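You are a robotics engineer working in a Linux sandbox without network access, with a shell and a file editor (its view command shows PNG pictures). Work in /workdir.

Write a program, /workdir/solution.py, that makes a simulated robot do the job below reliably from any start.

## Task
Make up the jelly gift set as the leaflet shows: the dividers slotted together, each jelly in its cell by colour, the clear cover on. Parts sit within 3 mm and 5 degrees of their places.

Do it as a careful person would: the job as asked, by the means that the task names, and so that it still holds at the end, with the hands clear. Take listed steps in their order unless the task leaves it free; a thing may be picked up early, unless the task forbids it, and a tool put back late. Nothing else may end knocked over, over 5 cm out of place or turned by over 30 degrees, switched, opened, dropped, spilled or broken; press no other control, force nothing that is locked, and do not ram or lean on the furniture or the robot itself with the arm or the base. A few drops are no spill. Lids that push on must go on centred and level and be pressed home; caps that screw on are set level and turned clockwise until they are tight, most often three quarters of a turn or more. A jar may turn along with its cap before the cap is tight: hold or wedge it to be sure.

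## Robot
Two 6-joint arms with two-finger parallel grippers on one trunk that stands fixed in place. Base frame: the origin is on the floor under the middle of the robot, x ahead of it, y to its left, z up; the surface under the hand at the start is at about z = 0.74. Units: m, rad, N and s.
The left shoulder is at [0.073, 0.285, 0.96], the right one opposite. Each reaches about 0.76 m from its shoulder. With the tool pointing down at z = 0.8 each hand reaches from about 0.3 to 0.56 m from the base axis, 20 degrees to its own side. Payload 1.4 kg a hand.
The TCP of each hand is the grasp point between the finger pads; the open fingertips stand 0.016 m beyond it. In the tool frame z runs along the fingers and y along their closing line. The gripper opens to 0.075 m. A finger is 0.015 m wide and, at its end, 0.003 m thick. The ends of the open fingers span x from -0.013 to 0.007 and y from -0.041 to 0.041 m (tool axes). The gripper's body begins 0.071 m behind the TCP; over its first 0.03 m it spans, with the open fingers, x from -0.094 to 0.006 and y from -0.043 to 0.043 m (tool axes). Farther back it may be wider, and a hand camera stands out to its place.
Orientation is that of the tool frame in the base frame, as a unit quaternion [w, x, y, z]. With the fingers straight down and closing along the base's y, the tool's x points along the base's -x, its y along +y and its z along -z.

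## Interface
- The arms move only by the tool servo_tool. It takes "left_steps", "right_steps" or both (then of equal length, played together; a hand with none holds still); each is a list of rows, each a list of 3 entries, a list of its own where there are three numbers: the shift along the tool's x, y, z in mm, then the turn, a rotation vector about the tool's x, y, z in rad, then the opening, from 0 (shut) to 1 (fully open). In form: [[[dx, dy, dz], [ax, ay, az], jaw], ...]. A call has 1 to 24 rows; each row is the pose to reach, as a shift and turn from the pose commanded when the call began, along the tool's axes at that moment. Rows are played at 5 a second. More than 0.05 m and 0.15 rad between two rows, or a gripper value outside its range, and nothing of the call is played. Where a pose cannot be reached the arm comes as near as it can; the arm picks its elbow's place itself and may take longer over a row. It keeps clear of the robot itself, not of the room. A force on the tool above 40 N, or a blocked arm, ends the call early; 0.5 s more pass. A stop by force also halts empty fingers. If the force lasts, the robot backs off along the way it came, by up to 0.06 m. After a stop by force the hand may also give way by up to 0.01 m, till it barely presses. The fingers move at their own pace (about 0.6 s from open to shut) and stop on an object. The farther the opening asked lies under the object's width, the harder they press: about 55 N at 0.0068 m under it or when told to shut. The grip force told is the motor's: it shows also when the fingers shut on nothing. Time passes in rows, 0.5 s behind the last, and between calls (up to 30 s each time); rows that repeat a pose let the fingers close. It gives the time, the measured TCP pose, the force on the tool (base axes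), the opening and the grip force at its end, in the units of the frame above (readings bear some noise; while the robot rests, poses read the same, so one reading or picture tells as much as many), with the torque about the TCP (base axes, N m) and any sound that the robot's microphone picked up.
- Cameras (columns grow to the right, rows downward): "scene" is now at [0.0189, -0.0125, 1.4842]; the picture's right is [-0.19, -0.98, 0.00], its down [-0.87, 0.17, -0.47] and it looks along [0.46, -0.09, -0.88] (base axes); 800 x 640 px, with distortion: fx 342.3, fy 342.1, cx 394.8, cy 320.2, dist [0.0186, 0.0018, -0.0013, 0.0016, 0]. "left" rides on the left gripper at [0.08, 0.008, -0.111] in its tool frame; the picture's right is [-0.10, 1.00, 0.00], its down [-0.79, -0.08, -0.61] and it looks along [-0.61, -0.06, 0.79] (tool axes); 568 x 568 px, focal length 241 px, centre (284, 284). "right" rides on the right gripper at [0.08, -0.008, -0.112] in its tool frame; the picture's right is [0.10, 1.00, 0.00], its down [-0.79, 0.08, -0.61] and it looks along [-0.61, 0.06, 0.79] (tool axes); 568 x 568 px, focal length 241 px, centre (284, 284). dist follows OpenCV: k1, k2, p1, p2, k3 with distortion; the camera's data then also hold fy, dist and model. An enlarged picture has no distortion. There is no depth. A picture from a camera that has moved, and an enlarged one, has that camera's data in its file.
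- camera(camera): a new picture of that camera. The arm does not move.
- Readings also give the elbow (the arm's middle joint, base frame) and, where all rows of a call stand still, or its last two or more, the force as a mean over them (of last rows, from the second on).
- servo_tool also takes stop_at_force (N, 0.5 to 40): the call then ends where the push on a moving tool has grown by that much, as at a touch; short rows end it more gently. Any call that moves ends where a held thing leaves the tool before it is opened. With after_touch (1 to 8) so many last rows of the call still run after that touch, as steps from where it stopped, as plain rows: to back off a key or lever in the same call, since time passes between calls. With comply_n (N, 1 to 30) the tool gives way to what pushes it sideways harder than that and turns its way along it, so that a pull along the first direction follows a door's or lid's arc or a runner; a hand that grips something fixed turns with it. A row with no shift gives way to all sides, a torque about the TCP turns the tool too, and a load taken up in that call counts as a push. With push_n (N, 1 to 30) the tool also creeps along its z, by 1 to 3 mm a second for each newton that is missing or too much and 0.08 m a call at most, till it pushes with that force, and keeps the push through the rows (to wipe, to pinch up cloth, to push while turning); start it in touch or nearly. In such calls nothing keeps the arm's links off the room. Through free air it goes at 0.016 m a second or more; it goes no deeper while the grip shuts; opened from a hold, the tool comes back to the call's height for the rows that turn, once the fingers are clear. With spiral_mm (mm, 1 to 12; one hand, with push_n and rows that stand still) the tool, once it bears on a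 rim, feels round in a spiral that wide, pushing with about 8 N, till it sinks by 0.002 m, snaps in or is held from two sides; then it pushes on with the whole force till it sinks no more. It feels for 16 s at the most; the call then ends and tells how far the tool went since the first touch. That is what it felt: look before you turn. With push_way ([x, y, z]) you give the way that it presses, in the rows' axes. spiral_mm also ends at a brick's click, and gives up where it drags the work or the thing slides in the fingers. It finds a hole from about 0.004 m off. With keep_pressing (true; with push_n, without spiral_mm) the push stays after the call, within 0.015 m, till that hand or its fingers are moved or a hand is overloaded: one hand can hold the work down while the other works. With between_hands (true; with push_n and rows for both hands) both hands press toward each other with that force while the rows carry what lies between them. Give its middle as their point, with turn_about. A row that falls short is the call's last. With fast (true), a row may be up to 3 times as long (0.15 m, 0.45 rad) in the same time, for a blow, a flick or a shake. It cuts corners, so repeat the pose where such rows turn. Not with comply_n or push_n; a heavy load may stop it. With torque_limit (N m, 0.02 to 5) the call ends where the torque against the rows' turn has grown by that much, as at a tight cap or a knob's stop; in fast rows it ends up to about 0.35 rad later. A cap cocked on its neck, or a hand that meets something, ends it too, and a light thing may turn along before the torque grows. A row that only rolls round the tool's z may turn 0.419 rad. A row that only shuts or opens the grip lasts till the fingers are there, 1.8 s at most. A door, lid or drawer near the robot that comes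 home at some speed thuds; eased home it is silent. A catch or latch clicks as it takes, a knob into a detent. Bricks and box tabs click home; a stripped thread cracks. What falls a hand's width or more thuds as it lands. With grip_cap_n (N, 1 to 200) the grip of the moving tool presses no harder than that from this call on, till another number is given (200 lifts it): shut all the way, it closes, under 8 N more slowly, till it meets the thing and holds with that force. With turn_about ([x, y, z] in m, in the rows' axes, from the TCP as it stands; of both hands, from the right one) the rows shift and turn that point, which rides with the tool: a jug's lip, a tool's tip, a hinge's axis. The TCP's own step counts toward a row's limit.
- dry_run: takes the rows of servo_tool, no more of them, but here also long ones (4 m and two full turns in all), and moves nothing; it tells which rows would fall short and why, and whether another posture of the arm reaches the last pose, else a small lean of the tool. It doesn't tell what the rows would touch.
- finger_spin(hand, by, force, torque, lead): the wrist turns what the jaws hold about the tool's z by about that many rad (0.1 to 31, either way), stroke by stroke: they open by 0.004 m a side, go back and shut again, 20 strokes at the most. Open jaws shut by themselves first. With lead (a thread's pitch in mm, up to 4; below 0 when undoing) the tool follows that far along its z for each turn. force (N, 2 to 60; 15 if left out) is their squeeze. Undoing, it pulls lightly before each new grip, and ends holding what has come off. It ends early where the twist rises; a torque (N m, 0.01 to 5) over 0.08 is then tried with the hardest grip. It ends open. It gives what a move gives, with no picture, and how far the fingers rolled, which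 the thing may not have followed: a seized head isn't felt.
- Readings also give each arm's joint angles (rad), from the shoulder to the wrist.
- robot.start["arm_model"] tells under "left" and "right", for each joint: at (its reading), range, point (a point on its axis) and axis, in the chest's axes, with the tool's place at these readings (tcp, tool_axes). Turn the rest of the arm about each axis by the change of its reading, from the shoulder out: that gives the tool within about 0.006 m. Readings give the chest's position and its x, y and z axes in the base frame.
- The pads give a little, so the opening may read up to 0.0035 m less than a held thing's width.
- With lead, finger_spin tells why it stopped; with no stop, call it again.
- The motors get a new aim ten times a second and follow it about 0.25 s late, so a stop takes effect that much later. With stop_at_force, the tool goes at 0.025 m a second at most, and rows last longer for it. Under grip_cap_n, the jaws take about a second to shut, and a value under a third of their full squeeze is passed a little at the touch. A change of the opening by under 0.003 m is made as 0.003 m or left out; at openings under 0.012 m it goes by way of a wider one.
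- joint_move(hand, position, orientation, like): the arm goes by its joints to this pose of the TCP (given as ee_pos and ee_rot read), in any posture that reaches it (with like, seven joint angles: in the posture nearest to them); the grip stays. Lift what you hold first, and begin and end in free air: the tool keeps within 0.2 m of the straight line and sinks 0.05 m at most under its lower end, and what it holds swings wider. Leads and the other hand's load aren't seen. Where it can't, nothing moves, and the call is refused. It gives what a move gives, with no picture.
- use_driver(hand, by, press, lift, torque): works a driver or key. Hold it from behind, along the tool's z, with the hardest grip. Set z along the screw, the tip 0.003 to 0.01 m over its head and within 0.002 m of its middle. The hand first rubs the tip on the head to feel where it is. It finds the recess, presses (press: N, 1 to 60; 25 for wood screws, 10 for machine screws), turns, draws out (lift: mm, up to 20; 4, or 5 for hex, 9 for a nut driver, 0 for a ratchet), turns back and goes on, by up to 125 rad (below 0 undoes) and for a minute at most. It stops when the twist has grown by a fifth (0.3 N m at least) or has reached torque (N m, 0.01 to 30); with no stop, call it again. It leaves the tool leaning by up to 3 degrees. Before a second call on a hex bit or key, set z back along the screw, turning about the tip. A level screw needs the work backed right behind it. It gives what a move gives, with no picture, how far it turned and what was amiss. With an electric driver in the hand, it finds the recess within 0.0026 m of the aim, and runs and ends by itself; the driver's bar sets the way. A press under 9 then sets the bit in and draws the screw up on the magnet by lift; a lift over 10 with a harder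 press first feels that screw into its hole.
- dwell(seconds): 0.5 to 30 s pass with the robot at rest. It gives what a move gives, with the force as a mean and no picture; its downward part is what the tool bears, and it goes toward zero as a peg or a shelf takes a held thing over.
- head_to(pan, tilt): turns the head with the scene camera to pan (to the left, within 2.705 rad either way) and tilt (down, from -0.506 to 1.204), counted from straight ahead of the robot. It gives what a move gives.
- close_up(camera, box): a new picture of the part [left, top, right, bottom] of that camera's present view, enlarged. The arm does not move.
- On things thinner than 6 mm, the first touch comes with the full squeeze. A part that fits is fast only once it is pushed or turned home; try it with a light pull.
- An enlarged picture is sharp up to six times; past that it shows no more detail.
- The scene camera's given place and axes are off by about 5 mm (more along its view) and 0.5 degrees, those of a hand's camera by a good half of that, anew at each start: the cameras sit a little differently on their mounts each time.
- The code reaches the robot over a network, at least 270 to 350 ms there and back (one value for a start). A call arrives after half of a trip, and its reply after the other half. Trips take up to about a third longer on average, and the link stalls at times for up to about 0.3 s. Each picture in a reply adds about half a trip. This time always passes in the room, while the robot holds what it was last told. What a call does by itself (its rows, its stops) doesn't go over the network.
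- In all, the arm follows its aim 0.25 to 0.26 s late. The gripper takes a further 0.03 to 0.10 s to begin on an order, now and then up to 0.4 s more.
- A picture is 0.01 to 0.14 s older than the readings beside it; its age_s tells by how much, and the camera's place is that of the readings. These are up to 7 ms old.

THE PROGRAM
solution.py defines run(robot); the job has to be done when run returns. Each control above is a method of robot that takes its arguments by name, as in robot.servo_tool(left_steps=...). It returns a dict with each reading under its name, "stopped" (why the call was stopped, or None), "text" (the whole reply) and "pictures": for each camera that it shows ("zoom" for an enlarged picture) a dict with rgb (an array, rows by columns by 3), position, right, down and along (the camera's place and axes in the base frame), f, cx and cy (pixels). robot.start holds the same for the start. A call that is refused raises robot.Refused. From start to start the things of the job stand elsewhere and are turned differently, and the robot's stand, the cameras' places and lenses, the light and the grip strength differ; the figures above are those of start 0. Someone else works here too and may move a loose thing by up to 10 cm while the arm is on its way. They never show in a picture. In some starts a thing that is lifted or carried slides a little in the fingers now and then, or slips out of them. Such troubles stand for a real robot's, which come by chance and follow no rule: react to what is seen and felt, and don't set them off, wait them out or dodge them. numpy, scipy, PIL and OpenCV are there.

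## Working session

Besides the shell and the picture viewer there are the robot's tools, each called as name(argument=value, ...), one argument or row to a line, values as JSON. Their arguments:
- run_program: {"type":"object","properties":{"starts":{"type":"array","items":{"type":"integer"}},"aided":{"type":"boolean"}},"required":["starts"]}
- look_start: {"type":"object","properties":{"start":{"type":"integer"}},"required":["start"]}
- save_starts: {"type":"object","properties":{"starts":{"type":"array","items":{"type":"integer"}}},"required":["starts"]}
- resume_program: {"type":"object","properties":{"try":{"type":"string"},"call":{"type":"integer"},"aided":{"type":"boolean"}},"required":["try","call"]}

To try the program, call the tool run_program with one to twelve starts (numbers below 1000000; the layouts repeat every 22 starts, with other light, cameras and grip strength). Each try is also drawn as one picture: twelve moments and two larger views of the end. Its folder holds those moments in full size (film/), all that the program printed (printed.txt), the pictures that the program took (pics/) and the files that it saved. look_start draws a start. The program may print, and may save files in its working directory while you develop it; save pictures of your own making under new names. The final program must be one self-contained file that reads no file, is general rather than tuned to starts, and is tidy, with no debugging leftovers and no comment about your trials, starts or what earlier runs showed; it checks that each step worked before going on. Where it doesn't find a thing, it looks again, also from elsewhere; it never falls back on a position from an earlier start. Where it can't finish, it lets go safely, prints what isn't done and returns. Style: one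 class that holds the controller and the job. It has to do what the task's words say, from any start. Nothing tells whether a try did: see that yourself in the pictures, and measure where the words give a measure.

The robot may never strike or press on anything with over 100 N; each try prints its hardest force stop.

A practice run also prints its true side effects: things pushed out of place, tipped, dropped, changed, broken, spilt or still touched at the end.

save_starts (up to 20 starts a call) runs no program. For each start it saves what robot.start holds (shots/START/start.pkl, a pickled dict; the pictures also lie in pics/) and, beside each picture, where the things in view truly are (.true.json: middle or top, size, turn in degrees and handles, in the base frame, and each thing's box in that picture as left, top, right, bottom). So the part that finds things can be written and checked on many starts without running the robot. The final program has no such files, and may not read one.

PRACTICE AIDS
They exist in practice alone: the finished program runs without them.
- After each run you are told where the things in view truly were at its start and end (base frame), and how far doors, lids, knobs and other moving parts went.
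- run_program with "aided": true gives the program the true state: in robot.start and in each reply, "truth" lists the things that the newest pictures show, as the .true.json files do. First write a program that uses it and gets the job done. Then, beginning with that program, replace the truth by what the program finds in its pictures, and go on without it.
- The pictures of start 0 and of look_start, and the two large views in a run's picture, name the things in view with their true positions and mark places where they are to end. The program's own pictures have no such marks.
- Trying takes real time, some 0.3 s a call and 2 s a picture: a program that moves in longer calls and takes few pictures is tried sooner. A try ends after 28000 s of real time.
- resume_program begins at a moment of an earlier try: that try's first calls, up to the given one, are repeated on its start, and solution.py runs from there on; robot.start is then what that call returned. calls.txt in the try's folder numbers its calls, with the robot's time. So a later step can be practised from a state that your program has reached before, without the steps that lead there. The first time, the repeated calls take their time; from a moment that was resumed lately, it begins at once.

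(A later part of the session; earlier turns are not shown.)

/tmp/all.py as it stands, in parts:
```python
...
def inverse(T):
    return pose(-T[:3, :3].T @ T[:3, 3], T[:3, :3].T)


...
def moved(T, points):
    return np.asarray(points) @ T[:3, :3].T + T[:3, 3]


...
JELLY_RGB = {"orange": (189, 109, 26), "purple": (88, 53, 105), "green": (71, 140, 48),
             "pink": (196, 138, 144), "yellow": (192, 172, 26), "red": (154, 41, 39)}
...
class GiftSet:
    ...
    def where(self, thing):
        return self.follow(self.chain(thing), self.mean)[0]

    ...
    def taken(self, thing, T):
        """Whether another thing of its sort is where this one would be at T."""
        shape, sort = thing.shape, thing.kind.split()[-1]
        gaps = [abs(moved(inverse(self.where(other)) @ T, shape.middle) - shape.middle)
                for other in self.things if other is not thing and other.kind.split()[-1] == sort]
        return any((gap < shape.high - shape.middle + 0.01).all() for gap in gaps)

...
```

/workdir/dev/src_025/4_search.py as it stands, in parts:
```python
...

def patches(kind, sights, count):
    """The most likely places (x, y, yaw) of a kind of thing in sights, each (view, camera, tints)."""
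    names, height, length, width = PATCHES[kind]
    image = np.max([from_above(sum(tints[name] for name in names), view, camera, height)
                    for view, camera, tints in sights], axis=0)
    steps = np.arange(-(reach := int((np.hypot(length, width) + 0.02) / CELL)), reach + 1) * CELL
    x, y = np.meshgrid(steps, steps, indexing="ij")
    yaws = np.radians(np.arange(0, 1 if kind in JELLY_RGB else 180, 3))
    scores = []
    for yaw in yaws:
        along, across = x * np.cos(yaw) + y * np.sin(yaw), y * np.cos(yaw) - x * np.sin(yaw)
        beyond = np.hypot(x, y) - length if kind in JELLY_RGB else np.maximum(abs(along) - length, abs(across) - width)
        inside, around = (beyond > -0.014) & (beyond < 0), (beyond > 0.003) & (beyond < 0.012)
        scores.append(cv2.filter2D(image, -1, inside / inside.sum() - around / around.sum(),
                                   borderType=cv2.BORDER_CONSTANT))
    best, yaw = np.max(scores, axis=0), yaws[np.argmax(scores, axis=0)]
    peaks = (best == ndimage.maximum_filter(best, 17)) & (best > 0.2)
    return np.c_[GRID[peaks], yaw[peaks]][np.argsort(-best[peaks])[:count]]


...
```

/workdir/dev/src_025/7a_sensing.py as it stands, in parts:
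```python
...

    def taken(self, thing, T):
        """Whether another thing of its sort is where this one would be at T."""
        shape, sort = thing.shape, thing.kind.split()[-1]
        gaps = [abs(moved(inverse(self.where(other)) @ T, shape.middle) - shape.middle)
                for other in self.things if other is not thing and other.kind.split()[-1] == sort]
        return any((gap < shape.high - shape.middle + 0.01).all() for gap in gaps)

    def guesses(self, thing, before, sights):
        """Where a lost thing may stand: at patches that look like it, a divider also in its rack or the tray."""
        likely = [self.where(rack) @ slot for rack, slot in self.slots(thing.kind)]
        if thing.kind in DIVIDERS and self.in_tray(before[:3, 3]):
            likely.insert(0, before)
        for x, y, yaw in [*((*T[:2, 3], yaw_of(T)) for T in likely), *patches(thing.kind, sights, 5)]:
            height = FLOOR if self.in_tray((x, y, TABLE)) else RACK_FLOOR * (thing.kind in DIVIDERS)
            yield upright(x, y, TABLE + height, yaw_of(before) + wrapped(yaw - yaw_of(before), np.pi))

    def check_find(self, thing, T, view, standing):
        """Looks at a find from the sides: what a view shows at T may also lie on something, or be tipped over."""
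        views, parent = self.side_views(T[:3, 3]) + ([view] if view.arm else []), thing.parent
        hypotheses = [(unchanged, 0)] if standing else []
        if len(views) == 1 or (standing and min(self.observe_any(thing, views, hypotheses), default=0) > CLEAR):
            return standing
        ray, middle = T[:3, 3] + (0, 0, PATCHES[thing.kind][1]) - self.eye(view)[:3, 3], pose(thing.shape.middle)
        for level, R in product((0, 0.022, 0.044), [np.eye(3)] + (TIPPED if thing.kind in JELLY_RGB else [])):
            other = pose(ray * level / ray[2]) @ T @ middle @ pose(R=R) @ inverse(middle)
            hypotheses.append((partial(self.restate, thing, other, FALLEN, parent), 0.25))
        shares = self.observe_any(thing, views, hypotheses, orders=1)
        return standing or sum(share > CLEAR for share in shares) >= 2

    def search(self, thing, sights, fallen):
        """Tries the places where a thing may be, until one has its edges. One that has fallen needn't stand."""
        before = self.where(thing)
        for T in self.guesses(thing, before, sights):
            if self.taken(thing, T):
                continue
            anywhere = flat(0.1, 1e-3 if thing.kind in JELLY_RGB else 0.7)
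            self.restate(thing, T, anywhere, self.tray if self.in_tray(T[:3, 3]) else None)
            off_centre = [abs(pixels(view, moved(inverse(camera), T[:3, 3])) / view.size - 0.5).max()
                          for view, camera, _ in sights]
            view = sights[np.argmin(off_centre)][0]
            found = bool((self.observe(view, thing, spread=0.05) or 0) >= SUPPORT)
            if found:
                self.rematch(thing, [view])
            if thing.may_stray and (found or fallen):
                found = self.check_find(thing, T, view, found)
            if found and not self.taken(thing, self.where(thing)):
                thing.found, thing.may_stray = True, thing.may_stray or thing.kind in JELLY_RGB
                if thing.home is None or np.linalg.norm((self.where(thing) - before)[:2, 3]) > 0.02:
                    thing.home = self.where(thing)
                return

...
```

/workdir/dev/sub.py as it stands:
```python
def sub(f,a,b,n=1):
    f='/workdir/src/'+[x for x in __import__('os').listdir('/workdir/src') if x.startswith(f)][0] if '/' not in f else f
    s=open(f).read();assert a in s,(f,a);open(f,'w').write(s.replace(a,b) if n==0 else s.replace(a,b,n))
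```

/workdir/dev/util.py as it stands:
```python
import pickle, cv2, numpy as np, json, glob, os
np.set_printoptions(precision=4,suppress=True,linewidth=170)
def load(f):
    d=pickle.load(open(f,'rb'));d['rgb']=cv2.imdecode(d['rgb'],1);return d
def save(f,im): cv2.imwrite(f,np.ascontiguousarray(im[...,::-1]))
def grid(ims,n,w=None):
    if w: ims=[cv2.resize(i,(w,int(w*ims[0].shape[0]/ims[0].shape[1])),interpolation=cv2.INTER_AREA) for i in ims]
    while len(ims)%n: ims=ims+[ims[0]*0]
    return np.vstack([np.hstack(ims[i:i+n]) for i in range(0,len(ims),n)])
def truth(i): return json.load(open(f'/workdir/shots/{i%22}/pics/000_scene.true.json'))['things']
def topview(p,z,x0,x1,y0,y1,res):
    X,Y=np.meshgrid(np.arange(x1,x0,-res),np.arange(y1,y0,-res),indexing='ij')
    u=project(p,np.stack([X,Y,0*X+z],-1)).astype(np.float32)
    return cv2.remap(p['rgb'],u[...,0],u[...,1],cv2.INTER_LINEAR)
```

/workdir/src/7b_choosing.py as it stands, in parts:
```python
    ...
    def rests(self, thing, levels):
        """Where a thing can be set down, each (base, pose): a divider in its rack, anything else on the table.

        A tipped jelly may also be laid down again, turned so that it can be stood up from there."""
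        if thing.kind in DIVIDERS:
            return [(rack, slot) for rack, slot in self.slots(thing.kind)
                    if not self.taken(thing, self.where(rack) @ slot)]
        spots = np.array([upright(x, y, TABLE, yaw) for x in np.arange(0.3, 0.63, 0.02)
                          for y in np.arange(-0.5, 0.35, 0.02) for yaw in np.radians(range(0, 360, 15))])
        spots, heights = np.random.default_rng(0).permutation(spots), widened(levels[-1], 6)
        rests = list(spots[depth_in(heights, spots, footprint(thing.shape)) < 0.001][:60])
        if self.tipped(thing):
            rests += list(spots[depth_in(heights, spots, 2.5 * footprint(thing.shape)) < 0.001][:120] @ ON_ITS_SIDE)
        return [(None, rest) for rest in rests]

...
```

```bash
cd /workdir && cat src/9_job.py
```

```text
    # ------------------------------------------------------------ handling

    def look(self, arm, thing):
        """Looks with the hand's camera, and from the sides too if the hand holds something or misses the thing."""
        views = [self.picture(arm.hand)]
        if arm.held:
            self.study(self.side_views(self.where(arm.held)[:3, 3]) + views)
        else:
            self.study(views)
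            if (thing.support or 0) < SUPPORT:
                self.study(self.side_views(self.where(thing)[:3, 3]))
        thing.found = bool(thing.support is None or thing.support >= SUPPORT or thing is arm.held)
        require(thing.found, f"the {thing.kind} is not where it should be")

    def miss(self, arm, target):
        """How far the tool, or the corners of what it holds, are from a target: sideways and in height."""
        T, points = self.where(arm), np.zeros((1, 3))
        if arm.held:
            points = moved(inverse(T) @ self.where(arm.held), box(*zip(arm.held.shape.low, arm.held.shape.high)))
        misses = moved(T, points) - moved(target, points)
        return np.linalg.norm(misses[:, :2], axis=1).max(), abs(misses[:, 2]).max()

    def come_down(self, arm, target, tolerance, thing):
        """Lowers the tool onto a target that each look may shift. Gives the offset of the aim that met it.

        Small steps stick in the joints, so each try begins higher up."""
        trim = np.zeros(6)
        for attempt in range(6):
            aim = target() @ nudge(trim)
            top = raised(aim, max(self.where(arm)[2, 3] - aim[2, 3], 0.008))
            stop = self.move(arm, top, top, aim, pace=0.005, stop_at_force=TOUCH)
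            require(not stop, f"the {arm.hand} hand was stopped: {stop}")
            self.look(arm, thing)
            sideways, upward = self.miss(arm, target())
            if max(sideways / tolerance, upward / max(tolerance, 0.003)) < 1 + 0.25 * attempt:
                return trim
            trim = (trim - step_between(aim, self.where(arm))) / 2
        raise RuntimeError(f"the {arm.hand} hand doesn't get to its place")

    def take(self, way):
        """Grips a thing. The closing fingers draw it to their middle and square it up."""
        arm, thing = way.arm, way.thing
        arm.jaw = float(way.width + GRASPS[thing.kind].opening) / OPEN
        self.travel(arm, raised(self.where(thing) @ way.grip, HOVER))
        self.loosen(thing, flat(0.002, 0.01))
        thing.may_stray, thing.accepted = thing is not self.tray, False
        self.look(arm, thing)
        self.come_down(arm, lambda: self.where(thing) @ way.grip, 0.002, thing)
        self.set_fingers(arm, 0, JELLY_SQUEEZE if thing.kind in JELLY_RGB else FULL_SQUEEZE)
        view = self.picture(arm.hand)
        free = (1, 0, 1, 1, 1, 1) if thing.kind in JELLY_RGB else (1, 0, 1, 0, 1, 0)
        grip = way.grip @ nudge(step_between(self.where(thing) @ way.grip, self.where(arm)) * free)
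        arm.held, arm.way = thing, way
        self.restate(thing, self.where(arm) @ inverse(grip), GRIPPED, arm)
        self.check_hold(arm)
        self.study([view])

    @staticmethod
    def holds(arm):
        return arm.width > 0.001 and abs(arm.width - arm.way.width) < 0.005

    def check_hold(self, arm):
        require(self.holds(arm), f"the {arm.held.kind} is not in the fingers")

    def tool_for(self, way, height):
        """Where the tool has to be for the held thing to be so high over its goal."""
        goal = raised(self.where(way.base) @ way.goal, max(height, way.lowest))
        return goal @ inverse(self.where(way.thing)) @ self.where(way.arm)

    def check_room(self, way):
        """Finds how low the fingers may go and still open, with the thing as it now lies in them."""
        way.lowest = -np.inf
        points = gripper_points(round(way.width + GRASPS[way.thing.kind].release, 4))
        way.lowest = float(depth_in(self.levels(way.thing)[0], self.tool_for(way, 0)[None], points)[0]) + 0.002
        require(way.lowest < 0.018, f"the {way.thing.kind} lies badly in the fingers")

    def lower(self, way, trim, heights, gap, back=0.0):
        """Lowers the held thing to one height after the other, until all of it is within a gap of its goal.

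        An arm that presses down also pushes away from its shoulder; each aim is drawn back against that."""
        for count, height in enumerate(heights, 1):
            if self.miss(way.arm, self.tool_for(way, 0))[1] > gap:
                aim = self.tool_for(way, height) @ nudge(trim)
                aim[:2, 3] += count * back * unit((shoulder(way.arm.hand) - aim[:3, 3])[:2])
                self.move(way.arm, aim, pace=0.004, stop_at_force=TOUCH)
                self.check_hold(way.arm)
                self.loosen(self.tray, flat(0.001, 0.005))
                self.look(way.arm, way.base or way.thing)
        return self.miss(way.arm, self.tool_for(way, 0))[1] < max(gap, 0.008)

    def insert(self, way):
        """Lines the held thing up over its goal and lowers it. Tells if it went in."""
        if not way.base:
            height, tolerance = 0.008, 0.006
        elif way.thing.kind in JELLY_RGB:
            height, tolerance = 0.0, 0.0012
        else:
            height, tolerance = 0.034, 0.001
        trim = self.come_down(way.arm, lambda: self.tool_for(way, height), tolerance, way.base or way.thing)
        entered = self.lower(way, trim, (0.02, 0.016), 0.0255, back=0.0018 if way.thing.kind in DIVIDERS else 0.0)
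        return entered and self.lower(way, trim, (-0.001, -0.005), 0.002)

    def put(self, way):
        """Carries the held thing to its goal. If it jams there, it is lifted and lined up again."""
        arm, thing = way.arm, way.thing
        hover = 0.046 if thing.kind in DIVIDERS else CARRY
        for _ in range(4):
            stop = self.move(arm, raised(self.where(arm), max(FLOOR + hover - self.height_of(thing), 0)))
            require(not stop, f"the {thing.kind} doesn't come up: {stop}")
            self.travel(arm, self.tool_for(way, hover))
            self.check_hold(arm)
            self.loosen(self.tray, flat(0.001, 0.005))
            self.look(arm, way.base or thing)
            self.check_room(way)
            if self.insert(way):
                return self.release(way)
        raise RuntimeError(f"the {thing.kind} doesn't go in")

    def drag(self, way):
        """Draws the tray over the table."""
        self.move(way.arm, self.tool_for(way, 0), pace=0.008, stop_at_force=TOUCH)
        self.release(way)

    def release(self, way):
        """Lets go, rises and looks where the thing has come to rest."""
        arm, thing = way.arm, way.thing
        T = self.where(thing)
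        self.let_go(arm, way.width + GRASPS[thing.kind].release)
        if way.base:
            play = STOOD if thing.kind in JELLY_RGB else SLOTTED
            self.restate(thing, self.where(way.base) @ way.goal, play, way.base)
            for other in self.things:
                if other.parent is self.tray and other.kind in JELLY_RGB:
                    self.loosen(other, flat(0.0005, 0.001))
            self.loosen(self.tray, flat(0.001, 0.005))
        else:
            turn = rotation_vector(T[:3, :3] @ way.goal[:3, :3].T) * (0, 0, 1)
            self.restate(thing, pose((*T[:2, 3], way.goal[2, 3]), rotation(turn) @ way.goal[:3, :3]), flat(0.003, 0.03))
        self.move(arm, raised(self.where(arm), HOVER), pace=0.008)
        self.look(arm, thing)
        thing.accepted = self.seated(thing)

    # ------------------------------------------------------------ the job

    def carry_out(self, way):
        for other in self.arms.values():
            if other is not way.arm:
                self.park(other)
        if not way.arm.held:
            self.take(way)
        if way.thing is self.tray:
            self.drag(way)
        else:
            self.put(way)

    def withdraw(self, arm):
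        """Lifts a hand clear after a trouble. It keeps what it holds, unless that is the tray."""
        thing = arm.held
        if thing and (thing is self.tray or not self.holds(arm)):
            T = self.where(thing)
            self.let_go(arm, min(arm.width + 0.012, OPEN))
            thing.found = thing is self.tray
            self.restate(thing, T, flat(0.003, 0.03))
        if not arm.parked and self.where(arm)[2, 3] < TABLE + 0.17:
            self.move(arm, raised(self.where(arm), HOVER), pace=0.008)

    def get_ready(self):
        """Gets the hands clear, finds the parts, and learns the arms' errors if that is still to do."""
        for arm in self.arms.values():
            self.withdraw(arm)
        self.survey()
        self.look_for([self.tray])
        require(self.tray.found, "the tray is not to be seen")
        for arm in self.arms.values():
            if not arm.trained:
                self.train(arm)
        self.look_for([thing for thing in self.roster if thing.kind in GRASPS])

    def finish(self):
        """Sets down what is still held, takes the hands away and tells what isn't done."""
        if self.load:
            with suppress(*self.troubles):
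                way = self.detour(self.load)
                require(np.isfinite(way.cost), "there is no free spot")
                self.carry_out(way)
        for arm in self.arms.values():
            with suppress(*self.troubles):
                if arm.held:
                    self.move(arm, raised(self.where(arm), -self.height_of(arm.held)), stop_at_force=TOUCH)
                    self.let_go(arm, min(arm.width + 0.012, OPEN))
                self.withdraw(arm)
                self.park(arm)
        left = [place.kind for step in self.open_places() for place in step]
        print("Not done: " + ", ".join(left) if left else "The gift set is made up.")

    def work(self):
        """Fills place after place. It takes stock at first, after each trouble, before the cover and at the end."""
        sure = False
        for _ in range(ROUNDS):
            try:
                if not sure:
                    self.get_ready()
                if self.closed() or len(self.setbacks) > TROUBLES:
                    break
                self.carry_out(self.plan(self.open_places()))
                sure = len(self.open_places()) > 1
            except self.troubles as trouble:
                print(trouble)
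                self.setbacks.append(self.where(min(self.arms.values(), key=lambda arm: arm.parked)))
                sure = False
        self.finish()


def run(robot):
    GiftSet(robot).work()
```

```bash
cd /workdir && cat src/6_filter.py; cat dev/p2.py; cat dev/sub.py; cat dev/build.sh
```

```text
# ---------------------------------------------------------------- the controller and the job

PARTS = {"tray": 1, "cover": 1, "short rack": 1, "long rack": 1, "short": 3, "long": 2, **dict.fromkeys(JELLY_RGB, 2)}
FACING = upright(0, 0, 0, -0.9)  # parts look the same turned round; the yaw nearer to this one is taken

# How far cameras, links and joints may be from what is read.
SCENE_ERROR = np.array([0.005, 0.005, 0.008, 0.009, 0.009, 0.009])
MOUNT_ERROR = np.array([0.003, 0.003, 0.003, 0.005, 0.005, 0.005])
SHOULDER_ERROR = np.array([0.002, 0.002, 0.002, 0.005, 0.005, 0.005])
LINK_ERROR = np.array([0.0007, 0.0007, 0.0007, 0.003, 0.003, 0.003])
JOINT_OFFSET = np.array([0.015, 0.015, 0.02, 0.035, 0.035, 0.035])
JOINT_PLAY = np.array([0.0014, 0.0005, 0.0004, 0.0008, 0.0008, 0.0008])
JOINT_SAG = np.array([0.0, 0.015, 0.015, 0.015, 0.015, 0.0])

# How far a part may be from where it is thought to be, by what has happened to it.
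GRIPPED = np.array([0.0006, 0.0002, 0.0006, 0.003, 0.004, 0.003])
SLID = np.array([0.003, 0.0, 0.003, 0.0, 0.05, 0.0])
TWISTED = np.array([0.003, 0.002, 0.003, 0.03, 0.05, 0.03])
SLOTTED = np.array([0.0004, 0.0004, 0.0015, 0.015, 0.015, 0.003])
STOOD = np.array([0.002, 0.002, 0.0003, 0.01, 0.01, 0.001])
FALLEN = np.array([0.01, 0.01, 0.01, 0.12, 0.12, 0.12])
TIPPED = [rotation(tilt * np.r_[way, 0]) for tilt, way in (*product((0.5, 1.0, 1.45), COMPASS), (np.pi, COMPASS[0]))]

DOUBT, SUPPORT, CLEAR = 0.25, 0.45, 0.55  # shares of a thing's edges: too few, enough to learn from, beyond doubt
FIT, KEPT = 0.7, 0.85  # shares of the allowed error within which a part is accepted, and then left, in its place
EASY, DETOUR_COST, SETBACK_COST, LYING_COST = 9.0, 1.0, 2.0, 20.0
NO_WAY = Record(cost=np.inf)
ROUNDS, TROUBLES = 70, 15  # how many moves and troubles there may be before giving up
OPEN = 0.075
TOUCH, JELLY_SQUEEZE, FULL_SQUEEZE = 25, 25, 200  # N

# Where the hands wait, empty or loaded, and from where they look.
WATCHING = {"left": tool_pose((0.34, 0.4, 1.11), -0.45, 0.72), "right": tool_pose((0.24, -0.49, 1.035), 0.3, 0.75)}
ASIDE = {"left": tool_pose((0.3, 0.47, 0.88), 0.6, 0.2), "right": tool_pose((0.3, -0.58, 0.88), -0.85, 0.2)}
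TRAINING = ((0.0, 0.1, 0.92), (0.6, 0.35, 0.9), (-0.7, 0.35, 0.89), (0.0, 0.7, 0.88))  # turn, tilt, height
LOOKOUTS = {"left": ((0.45, 0.3), (0.5, 0.0)), "right": ((0.5, -0.2), (0.45, -0.5))}
FINGERTIP_BOX = [195, 235, 375, 345]


def require(condition, trouble):
    if not condition:
        raise RuntimeError(trouble)


def unchanged():
    """The hypothesis that a thing is where it is thought to be."""


def flat(shift, turn):
    """The uncertainty of a thing that stands on something level."""
    return np.array([shift, shift, 1e-4, 3e-4, 3e-4, turn])


class GiftSet:
    """Drives the robot and does the job.

    A thing rides on a parent: an arm, the tray, a rack, or None for the table. A way tells which arm
    takes which thing by which grip to which goal. A step that fails raises a trouble; the robot
    then takes stock and plans anew."""

    def __init__(self, robot):
        self.robot, self.troubles = robot, (RuntimeError, ValueError, robot.Refused)
        self.mean, self.covariance = np.zeros(0), np.zeros((0, 0))
        self.scene_states = self.new_states(SCENE_ERROR)
        self.arms = {hand: self.new_arm(hand) for hand in SIDE}
        self.roster = [self.new_thing(kind) for kind, count in PARTS.items() for _ in range(count)]
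        self.tray, self.steps = self.roster[0], places()
        self.ground, self.setbacks = BARE_TABLE, []
        self.lenses = {camera: view_of(picture) for camera, picture in robot.start["pictures"].items()}
        self.note(robot.start)
        for hand, arm in self.arms.items():
            arm.command, arm.camera = arm.read, inverse(arm.read) @ self.lenses[hand].stated

    @property
    def things(self):
        return [thing for thing in self.roster if thing.found]

    def bodies(self, *without):
        return [(thing.shape, self.where(thing)) for thing in self.things
                if not any(thing is other for other in without)]

    @property
    def load(self):
        return next((arm.held for arm in self.arms.values() if arm.held), None)

    def holder(self, thing):
        return next((arm for arm in self.arms.values() if arm.held is thing), None)

    # ------------------------------------------------------------ the filter

    def new_states(self, sigmas):
        states = len(self.mean) + np.arange(len(sigmas))
        self.mean, self.covariance = np.pad(self.mean, (0, len(states))), np.pad(self.covariance, (0, len(states)))
        self.covariance[states, states] = np.square(sigmas)
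        return states

    def new_arm(self, hand):
        """An arm whose links, joints and camera all lie a little off from what is read."""
        links = [self.new_states(np.r_[LINK_ERROR, offset, play, sag])
                 for offset, play, sag in zip(JOINT_OFFSET, JOINT_PLAY, JOINT_SAG)]
        return Record(hand=hand, kind="arm", q=np.zeros(6), jaw=1.0, moves=5, held=None, parked=False, trained=False,
                      links=links, offsets=np.array(links)[:, 6], play=np.array(links)[:, 7],
                      base=self.new_states(SHOULDER_ERROR), mount=self.new_states(MOUNT_ERROR))

    def new_thing(self, kind, parent=None, T=FACING):
        return Record(kind=kind, shape=SHAPES[kind], parent=parent, T=T, states=self.new_states(np.full(6, 1e-4)),
                      found=False, home=None, support=None, may_stray=False, accepted=False)

    def restate(self, thing, T, sigmas, parent=None):
        """Forgets where a thing was: it is now at about T, and rides on the parent."""
        thing.parent, thing.T = parent, inverse(self.where(parent)) @ T
        self.mean[thing.states] = self.covariance[thing.states] = self.covariance[:, thing.states] = 0
        self.loosen(thing, sigmas)

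    def loosen(self, thing, sigmas):
        """Allows that a thing has moved, by sigmas along its parent's axes. One that is held turns about the tool."""
        root = adjoint(inverse(thing.T if self.holder(thing) else pose(R=thing.T[:3, :3]))) * sigmas
        self.covariance[np.ix_(thing.states, thing.states)] += root @ root.T

    def note(self, reply):
        """Takes in the readings of a reply. A joint that has moved lies anew in its play."""
        for hand, arm in self.arms.items():
            if hand + "_ee_pos" not in reply:
                continue
            q = np.delete(reply[hand + "_joint angles"], 2)
            kept = 0.9 * np.exp(-abs(q - arm.q) / 0.003)
            self.mean[arm.play] *= kept
            self.covariance[arm.play] *= kept[:, None]
            self.covariance[:, arm.play] *= kept
            self.covariance[arm.play, arm.play] += (1 - kept ** 2) * JOINT_PLAY ** 2
            w, *xyz = reply[hand + "_ee_rot"]
            turn = unit(np.array(xyz)) * 2 * np.arctan2(np.linalg.norm(xyz), w)
            arm.q, arm.read = q, pose(reply[hand + "_ee_pos"], rotation(turn))
            arm.width, arm.force = reply[hand + "_width"], np.array(reply[hand + "_contact_force"])

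    def arm_chain(self, arm, q):
        """The steps from the base to the tool, each (pose, states, how the states nudge it)."""
        links = [pose(shoulder(arm.hand)), *link_poses(arm.hand, q)]
        chain = [(links[0], arm.base, np.eye(6))]
        for k, axis in enumerate(JOINT_AXES):
            lever = np.cross(links[k + 1][:3, axis], links[-1][:3, 3] - links[k + 1][:3, 3])[2]
            effect = np.c_[np.eye(6), np.outer(np.eye(6)[3 + axis], (1, 1, lever))]
            chain.append((inverse(links[k]) @ links[k + 1], arm.links[k], effect))
        return chain + [(inverse(links[-2]) @ links[-1], [], np.zeros((6, 0)))]

    def chain(self, thing):
        """The steps from the base to an arm's tool or to a thing."""
        if thing is None:
            return []
        if thing.kind == "arm":
            rest = inverse(link_poses(thing.hand, thing.q)[-1]) @ thing.read
            return self.arm_chain(thing, thing.q) + [(rest, [], np.zeros((6, 0)))]
        return self.chain(thing.parent) + [(thing.T, thing.states, np.eye(6))]

    @staticmethod
    def follow(chain, x):
        """The pose at a chain's end for the state x, and how a change of x steps it."""
        T, H = np.eye(4), np.zeros((6, len(x)))
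        for fixed, states, effect in chain:
            link = fixed @ nudge(effect @ x[states])
            T, H = T @ link, adjoint(inverse(link)) @ H
            H[:, states] += effect
        return T, H

    def where(self, thing):
        return self.follow(self.chain(thing), self.mean)[0]

    def height_of(self, thing):
        """How high a thing's lowest point is over the table."""
        return moved(self.where(thing), np.vstack(thing.shape.corners))[:, 2].min() - TABLE

    def eye(self, view):
        return self.follow(view.chain, self.mean)[0]

    def screens(self, view, thing):
        """What may hide a thing or lie behind it in a view."""
        bodies = self.bodies(thing)
        if thing.kind == "fingertips":
            return bodies
        for arm in self.arms.values():
            links = link_poses(arm.hand, arm.q)[:-1] + [self.where(arm)]
            bodies.append((gripper_model(round(arm.width, 3)), links[-1]))
            if view.arm is not arm:
                bodies += [(shape, links[k]) for k, shape in ARM_LINKS.items()]
        return bodies

    def observe(self, view, thing, spread=1.0):
        """Matches a thing in a view, and learns from it if enough of its edges are there.

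        Gives the share of the edges that was found, or None if the view doesn't show the thing."""
        chain, others = self.chain(thing), self.screens(view, thing)
        shading = [(other.shape, self.where(other)) for other in (thing, *self.things)
                   if other.kind not in ("cover", "fingertips") and not self.holder(other)]
        heights = widened(height_map(BARE_TABLE, shading), 1)
        floor = np.diag(np.repeat((1e-4, 1e-4 / thing.shape.radius), 3) ** 2)
        x = self.mean
        while True:
            (camera, Hc), (T, H) = self.follow(view.chain, x), self.follow(chain, x)
            H = H - adjoint(inverse(T) @ camera) @ Hc
            cross = self.covariance @ H.T
            S, mean = H @ cross + 1e-12 * np.eye(6), H @ (self.mean - x)
            edges = expected_edges(view, camera, thing.shape, T, others, heights)
            if len(edges.spots) < 20:
                return None
            match = align(view, edges, mean, np.linalg.cholesky(S), spread)
            soften = np.linalg.inv(np.eye(6) + match.information @ floor)
            information = soften @ match.information
            gain = cross @ np.linalg.inv(np.eye(6) + information @ S)
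            x = self.mean + gain @ (soften @ match.pull - information @ mean)
            if match.width < 1:
                break
            spread *= max(0.2, 0.5 / match.width)
        share = np.average(match.found, weights=np.minimum(np.linalg.norm(edges.contrast, axis=1), 0.25))
        if share >= SUPPORT:
            covariance = self.covariance - gain @ information @ cross.T
            self.mean, self.covariance = x, (covariance + covariance.T) / 2
        return share

    def observe_any(self, thing, views, hypotheses, orders=3):
        """Tries hypotheses, each (function that sets it up, handicap), and keeps the one that the views fit best.

        Each is tried with the views in so many orders. The view from the hand that holds the thing
        is too flat to judge by. Gives the shares of the edges that were found."""
        before, outcomes = (self.mean, self.covariance, thing.parent, thing.T), []
        for (set_up, handicap), first in product(hypotheses, range(min(len(views), orders))):
            self.mean, self.covariance, thing.parent, thing.T = before[0].copy(), before[1].copy(), *before[2:]
            set_up()
            score, shares = -handicap, []
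            for view in views[first:] + views[:first]:
                if (share := self.observe(view, thing)) is not None:
                    shares.append(share)
                    score += 0 if view.arm and view.arm.held is thing else share - DOUBT
            outcomes.append((score, shares, self.mean, self.covariance, thing.parent, thing.T))
        _, shares, self.mean, self.covariance, thing.parent, thing.T = max(outcomes, key=lambda outcome: outcome[0])
        return shares
exec(open('/workdir/dev/p1.py').read().split("if __name__")[0])
import copy
out=[]
for d in sorted(glob.glob('runs/02[24]_*'))[int(sys.argv[1])::2]:
    R=pickle.load(open(d+'/rec.pkl','rb'));st=R[0][2]
    for c,p in st['pictures'].items(): p['rgb']=cv2.imread(f'{d}/pics/000_{c}.png')[...,::-1]
    job=GiftSet(Record(start=st,Refused=KeyError));k=surveys(d)[0]
    for r in R[1:k-1]: job.note(r[2])
    S=sights_at(d,(k-1,k));V_=[s[0] for s in S]
    for v in V_: v.arm,v.chain=None,[(v.stated,job.scene_states,np.eye(6))]
    S=job.take_stock(V_,True)
    for c in JELLY_RGB:
        t=job.new_thing(c);s,p=scored(c,S)
        for sc,(x,y) in list(zip(s,p))[:5]:
            T=upright(x,y,TABLE)
            if sc<.2 or job.taken(t,T): continue
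            m,P=job.mean.copy(),job.covariance.copy();job.restate(t,T,flat(.1,1e-3))
            oc=[abs(pixels(v,moved(inverse(cam),T[:3,3]))/v.size-.5).max() for v,cam,_ in S]
            sh=job.observe(V_[np.argmin(oc)],t,spread=.05) or 0;job.mean,job.covariance=m,P
            out.append((round(float(sh),2),c,round(float(sc),2),round(x,2),round(y,2),d[-2:]))
print(len(out),*[tuple(map(str,o)) for o in sorted(out)[::-1][:6]],sep='\n')
def sub(f,a,b,n=1):
    f='/workdir/src/'+[x for x in __import__('os').listdir('/workdir/src') if x.startswith(f)][0] if '/' not in f else f
    s=open(f).read();assert a in s,(f,a);open(f,'w').write(s.replace(a,b) if n==0 else s.replace(a,b,n))
#!/bin/bash
# build.sh [final]
cd /workdir; export LC_ALL=C
if [ "$1" = final ]; then cat src/*.py > solution.py; else cat src/*.py dev/hooks.py > solution.py; fi
python3 -c "import ast;ast.parse(open('solution.py').read())" && wc -l solution.py
```

```bash
cd /workdir && cat > /tmp/e1.py <<'EOF'
exec(open('dev/sub.py').read())
sub('4','''def patches(kind, sights, count):
    """The most likely places (x, y, yaw) of a kind of thing in sights, each (view, camera, tints)."""''',
'''def patches(kind, sights, least):
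    """The five places (x, y, yaw) that look most like a kind of thing in sights, each (view, camera, tints)."""''')
sub('4','(best > 0.2)','(best > least)')
sub('4','[np.argsort(-best[peaks])[:count]]','[np.argsort(-best[peaks])[:5]]')
sub('7a','''    def taken(self, thing, T):
        """Whether another thing of its sort is where this one would be at T."""
        shape, sort = thing.shape, thing.kind.split()[-1]
        gaps = [abs(moved(inverse(self.where(other)) @ T, shape.middle) - shape.middle)
                for other in self.things if other is not thing and other.kind.split()[-1] == sort]
        return any((gap < shape.high - shape.middle + 0.01).all() for gap in gaps)

    def guesses(self, thing, before, sights):
''','''    def rivals(self, thing, T):
        """The kinds of the other things of its sort that are where this one would be at T."""
        middle, size = thing.shape.middle, thing.shape.high - thing.shape.middle + 0.01
        return [other.kind for other in self.things if other is not thing and sort_of(other) == sort_of(thing)
                and np.linalg.norm((moved(inverse(self.where(other)) @ T, middle) - middle) / size) < 1]

    def guesses(self, thing, before, sights, least):
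''')
sub('7a','*patches(thing.kind, sights, 5)]','*patches(thing.kind, sights, least)]')
sub('7a','''        return standing or sum(share > CLEAR for share in shares) >= 2
''','''        return standing or sum(share > (FAINT if thing.kind in JELLY_RGB else CLEAR) for share in shares) >= 2
''')
sub('7a','''        """Tries the places where a thing may be, until one has its edges. One that has fallen needn't stand."""
        before = self.where(thing)
        for T in self.guesses(thing, before, sights):
            if self.taken(thing, T):
                continue
''','''        """Tries the places where a thing may be, until one has its edges.

        One that has fallen needn't stand, and may lie on another. Such a jelly has to show its colour plainly."""
        before = self.where(thing)
        for T in self.guesses(thing, before, sights, 0.5 if fallen and thing.kind in JELLY_RGB else 0.2):
            if any(kind == thing.kind or not fallen for kind in self.rivals(thing, T)):
                continue
''')
sub('7a','not self.taken(thing, self.where(thing))','not self.rivals(thing, self.where(thing))')
sub('7b','not self.taken(thing, self.where(rack) @ slot)','not self.rivals(thing, self.where(rack) @ slot)')
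sub('6','''DOUBT, SUPPORT, CLEAR = 0.25, 0.45, 0.55  # shares of a thing's edges: too few, enough to learn from, beyond doubt
''','''# Shares of a thing's edges: too few, enough for a fallen jelly, enough to learn from, beyond doubt.
DOUBT, FAINT, SUPPORT, CLEAR = 0.25, 0.35, 0.45, 0.55
''')
sub('6','''def flat(shift, turn):''','''def sort_of(thing):
    """Things of one sort may be mistaken for each other."""
    return "jelly" if thing.kind in JELLY_RGB else thing.kind.split()[-1]


def flat(shift, turn):''')
EOF
python3 /tmp/e1.py && grep -n "taken(" src/*.py dev/hooks.py; cat dev/hooks.py
```

```text
# ================= DEV HOOKS (never part of the final program) =================
import pickle as _pickle, time as _time, traceback as _tb, builtins as _bi, sys as _sys
_LOG = []; _REC = []; _N = [0, 0.0]
def _log(*a): _LOG.append('%3d %4.0fs ' % tuple(_N) + ' '.join(str(x) for x in a))
def print(*a): _log('PRINT', *a); _bi.print('[%d]' % _N[0], *a)
def _r(v, k=1e3, n=1): return '(' + ' '.join('%.*f' % (n, x * k) for x in np.ravel(v)) + ')'
def _d(s): return _r(s[:3]) + _r(s[3:], 57.3)
class _Robot:
    def __init__(s, robot):
        s.r = robot; s.start = robot.start; s.Refused = getattr(robot, 'Refused', KeyError); s.truth = None
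        _REC.append(('start', {}, s.strip(robot.start)))
    def strip(s, r):
        r = dict(r); r['pictures'] = {c: {k: v for k, v in p.items() if k != 'rgb'} for c, p in r.get('pictures', {}).items()}; return r
    def __getattr__(s, name):
        def call(**kw):
            r = getattr(s.r, name)(**kw); _N[0] += 1; _N[1] = r.get('time', _N[1]); _REC.append((name, kw, s.strip(r))); s.truth = r.get('truth')
            if name == 'servo_tool':
                h = 'left' if 'left_steps' in kw else 'right'; rows = kw[h + '_steps']
                extra = [l for l in r['text'].split('\n') if not l.startswith(('time', 'left', 'right', 'chest', 'head', 'stop')) or 'out of reach' in l]
                _log('   servo', h[0], len(rows), _r(rows[-1][0], 1), 'F' + _r(r[h + '_contact_force'], 1, 0), 'w%.1f' % (r[h + '_width'] * 1e3), *extra, r['stopped'] or '')
            return r
        return call
def _wrap(name, after=None, before=None):
    if not hasattr(GiftSet, name): return
    f = getattr(GiftSet, name)
    def g(self, *a, **k):
        if before: before(self, *a, **k)
        r = f(self, *a, **k)
        if after: after(self, r, *a, **k)
        return r
    setattr(GiftSet, name, g)
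def _short(t): return t.kind[:2] + t.kind[5:7] * (' ' in t.kind)
_SH = {}
def _study(self, r, views):
    _log('   see', ''.join(v.arm.hand[0] if v.arm else 's' for v in views), ' '.join('%s%s%s' % (_short(t), '*' * (t is self.load) + "'" * (t.parent is self.tray), '/'.join('-' if x is None else '%d' % (x * 100) for x in _SH[id(t)]) if t is self.load or t is self.tray else '%d' % (t.support * 100)) for t in self.things if t.support is not None and (t is self.load or t is self.tray or (_W[0] and t is _W[0].thing) or t.support < .45 and t.kind not in DIVIDERS and t.parent is not None)))
_wrap('study', before=lambda s, views: _SH.update({id(s.tray): []}))
def _any(s, r, thing, views, *a, **k):
    _SH[id(thing)] = r
    if not s.holder(thing) and (len(views) > 2 or len(a[0]) > 2): _log('  find', thing.kind, len(a[0]), [int(x * 100) for x in r], _r(moved(s.where(thing), thing.shape.middle), 1e3, 0), _true(s, thing))
_wrap('observe_any', _any)
def _fit(self, t):
    ps = [p for s in self.steps for p in s if p.kind == t.kind]
    if not ps: return ''
    p = min(ps, key=lambda p: self.misfit(t, p)); T = inverse(self.where(self.tray) @ p.T) @ self.where(t)
    return '%s %.2f%s' % (_short(t), self.misfit(t, p), _r(moved(T, t.shape.middle) - t.shape.middle) + '%.1f' % np.degrees(lean_of(T)))
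def _way(self, way):
    _W[0] = way
    T = self.where(way.thing) @ way.grip
    _log('WAY', way.thing.kind, way.arm.hand, 'cost %.1f tilt %.0f' % (way.cost, np.degrees(np.arccos(-T[2, 2]))), 'from', _r(T[:3, 3], 1e3, 0), 'to', _r((self.where(way.base) @ way.goal)[:3, 3], 1e3, 0), '' if way.base else 'TABLE')
_wrap('study', _study); _wrap('carry_out', before=_way)
_wrap('survey', lambda s, r, *a, **k: _log('SURVEY missing', [t.kind for t in s.roster if not t.found]))
_W = [None]
def _true(s, t):
    tr = s.robot.truth or []; c = moved(s.where(t), t.shape.middle); c0 = moved(s.where(s.tray), s.tray.shape.middle)
    a = [x for x in tr if x['name'].startswith(t.kind)]; b = [x for x in tr if 'tray' in x['name']]
    if not a or not b: return ''
    a = min(a, key=lambda x: np.linalg.norm(x['centre'] - c))
    return 'est-true ' + _r(s.where(s.tray)[:3, :3].T @ ((c - c0) - (np.array(a['centre']) - b[0]['centre']))) + ' tilt %.1f/%d' % (np.degrees(lean_of(s.where(t))), a['tilt'])
def _miss(s, r, arm, target):
    w = _W[0]; _log('  miss', _r(r), *(['h%.1f' % ((s.where(w.thing)[2, 3] - .746) * 1e3), 'inhand', _d(step_between(pose(), inverse(s.where(arm)) @ s.where(w.thing) @ w.grip)), _true(s, w.thing)] if arm.held else []))
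_wrap('miss', _miss)
_wrap('release', lambda s, r, way, *a, **k: _log('  FIT', _fit(s, way.thing), _true(s, way.thing)))
_obs = GiftSet.observe
def _observe(self, view, thing, *a, **k):
    r = _obs(self, view, thing, *a, **k)
    if thing.kind == 'fingertips': _log('   tips', r and round(r, 2))
    if thing is self.tray and id(thing) in _SH: _SH[id(thing)].append(r)
    return r
GiftSet.observe = _observe
def _lay(job, rng):
    """practice set-up: gently stands a jelly on its lid somewhere"""
    t = [x for x in job.things if x.kind in JELLY_RGB][rng.integers(12)]; levels = job.levels(t); T0 = t.T, t.parent
    U = [r for _, r in job.rests(t, levels) if r[1, 3] < -0.15]; U = U[rng.integers(len(U))] @ pose((0, 0, .044), rotation((0, np.pi, 0)))
    t.T = U; w = job.detour(t); t.T = T0[0]
    for G, goal in ((TIPPED_GRASPS, w.goal), (UPTURNED_GRASPS, U)):
        way = job.transfer(t, G, job.hold_costs(G, job.where(t), levels), goal, None, levels); require(np.isfinite(way.cost), 'cannot lay'); job.carry_out(way)
    _log('LAID', t.kind, _true(job, t)); t.found = False; t.T = T0[0]
    return t
def _lay_test(job):
    rng = np.random.default_rng(int(job.robot.start['right_ee_pos'][0] * 1e4)); job.get_ready()
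    for n in range(_LAY):
        try: t = _lay(job, rng)
        except (AttributeError, *job.troubles) as e: print('lay:', e); job.get_ready(); job.load and job.finish(); continue
        job.get_ready(); print('seen', t.found, _true(job, t))
        for k in range(4):
            if not job.astray(t): break
            try: job.carry_out(job.plan(job.open_places()))
            except job.troubles as e: print(e); job.get_ready()
        print('stood' if not job.astray(t) else 'NOT STOOD', k, _true(job, t))
def _paths_test(job):
    """exercises the program's own rare paths: lookouts, setting a held part down, giving up"""
    search = GiftSet.search; hidden = [job.roster[k] for k in (1, 5, 9, 14, 20)]
    GiftSet.search = lambda s, t, sights, **k: None if any(t is h for h in hidden) and not sights[0][0].arm else search(s, t, sights, **k)
    job.get_ready(); GiftSet.search = search
    print('lookouts', [(t.kind, t.found, _true(job, t)[8:]) for t in hidden if t.found], 'missing', [t.kind for t in job.roster if not t.found])
    job.get_ready()
    for t in (job.roster[7], job.roster[4], job.roster[12], job.roster[1]):
        try:
            way = job.detour(t); require(np.isfinite(way.cost), 'no way'); _way(job, way)
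            for a in job.arms.values(): a is way.arm or job.park(a)
            job.take(way); job.get_ready(); job.finish(); print('set down', t.kind, _true(job, t))
        except job.troubles as e: print('FAILED', t.kind, e); job.get_ready()
def run(robot):
    job = GiftSet.__new__(GiftSet) if '_STATE' in globals() else GiftSet(_Robot(robot)); t = _time.process_time(); run.job = job
    if '_STATE' in globals():
        import base64, zlib
        D = _pickle.loads(zlib.decompress(base64.b64decode(_STATE))); D.update(robot=_Robot(robot), troubles=(RuntimeError, robot.Refused)); fresh = dict(accepted=False); job.__dict__ = D
        for x in job.roster: x.shape = SHAPES[x.kind]; [vars(x).setdefault(k, v) for k, v in fresh.items()]
        job.note(robot.start)
    try: _lay_test(job) if '_LAY' in globals() else _paths_test(job) if '_PATHS' in globals() else job.work()
    except Exception: print(_tb.format_exc()[-900:])
    finally:
        try:
            fits = [_fit(job, t) for t in job.things if t.kind in GRASPS and t is not job.tray]; _log('END', *fits)
            _bi.print('calls %d, %.0f s, cpu %.0f s; found %d; misfits' % (*_N, _time.process_time() - t, len(job.things)), ' '.join(f.split('(')[0].replace(' ', '') for f in fits))
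        finally:
            open('log.txt', 'w').write('\n'.join(_LOG) + '\n'); _pickle.dump(_REC, open('rec.pkl', 'wb'))
```

```bash
cd /workdir && dev/build.sh && python3 dev/fake.py 0 2>&1 | tail -3; cat dev/same.py | head -30
```

```text
1630 solution.py
[428] The gift set is made up.
calls 428, 483 s, cpu 24 s; found 21; misfits co0.00 sh0.00 sh0.00 sh0.00 lo0.00 lo0.00 or0.00 or0.00 pu0.00 pu0.00 gr0.00 gr0.00 pi0.00 pi0.00 ye0.00 ye0.00 re0.00 re0.00
# replays a run with the present solution.py and tells where its calls first differ from the recorded ones
import sys,pickle,glob,os,cv2,copy,numpy as np
d=os.path.abspath(sys.argv[1]);R=pickle.load(open(d+'/rec.pkl','rb'))
files=[f for f in sorted(glob.glob(d+'/pics/*.png'),key=lambda f:int(os.path.basename(f).split('_')[0])) if not os.path.basename(f).startswith('000')]
def flat_(x):
    if isinstance(x,(list,tuple)): return [z for y in x for z in flat_(y)]
    return [] if isinstance(x,str) else [float(x)]
class Replay:
    Refused=KeyError
    def __init__(s):
        s.k=0;s.f=0;s.start=R[0][2];s.worst=0
        for c,p in s.start['pictures'].items(): p['rgb']=cv2.imread(f'{d}/pics/000_{c}.png')[...,::-1]
    def __getattr__(s,name):
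        def call(**kw):
            s.k+=1;n,kw0,r=R[s.k]
            a,b=flat_(list(kw.values())),flat_(list(kw0.values()))
            if n!=name or list(kw)!=list(kw0) or len(a)!=len(b): sys.exit('differs at %d %s %s'%(s.k,n,name))
            s.worst=max(s.worst,np.abs(np.subtract(a,b)).max(initial=0));r=copy.deepcopy(r)
            for c,p in r['pictures'].items():
                p['rgb']=cv2.imread(files[s.f])[...,::-1];s.f+=1
            return r
        return call
exec(compile(open('/workdir/solution.py').read(),'solution.py','exec'))
rob=Replay();os.chdir('/tmp')
try: run(rob)
finally: sys.stdout.write('replayed %d of %d, worst %.4f\n'%(rob.k,len(R)-1,rob.worst))
```

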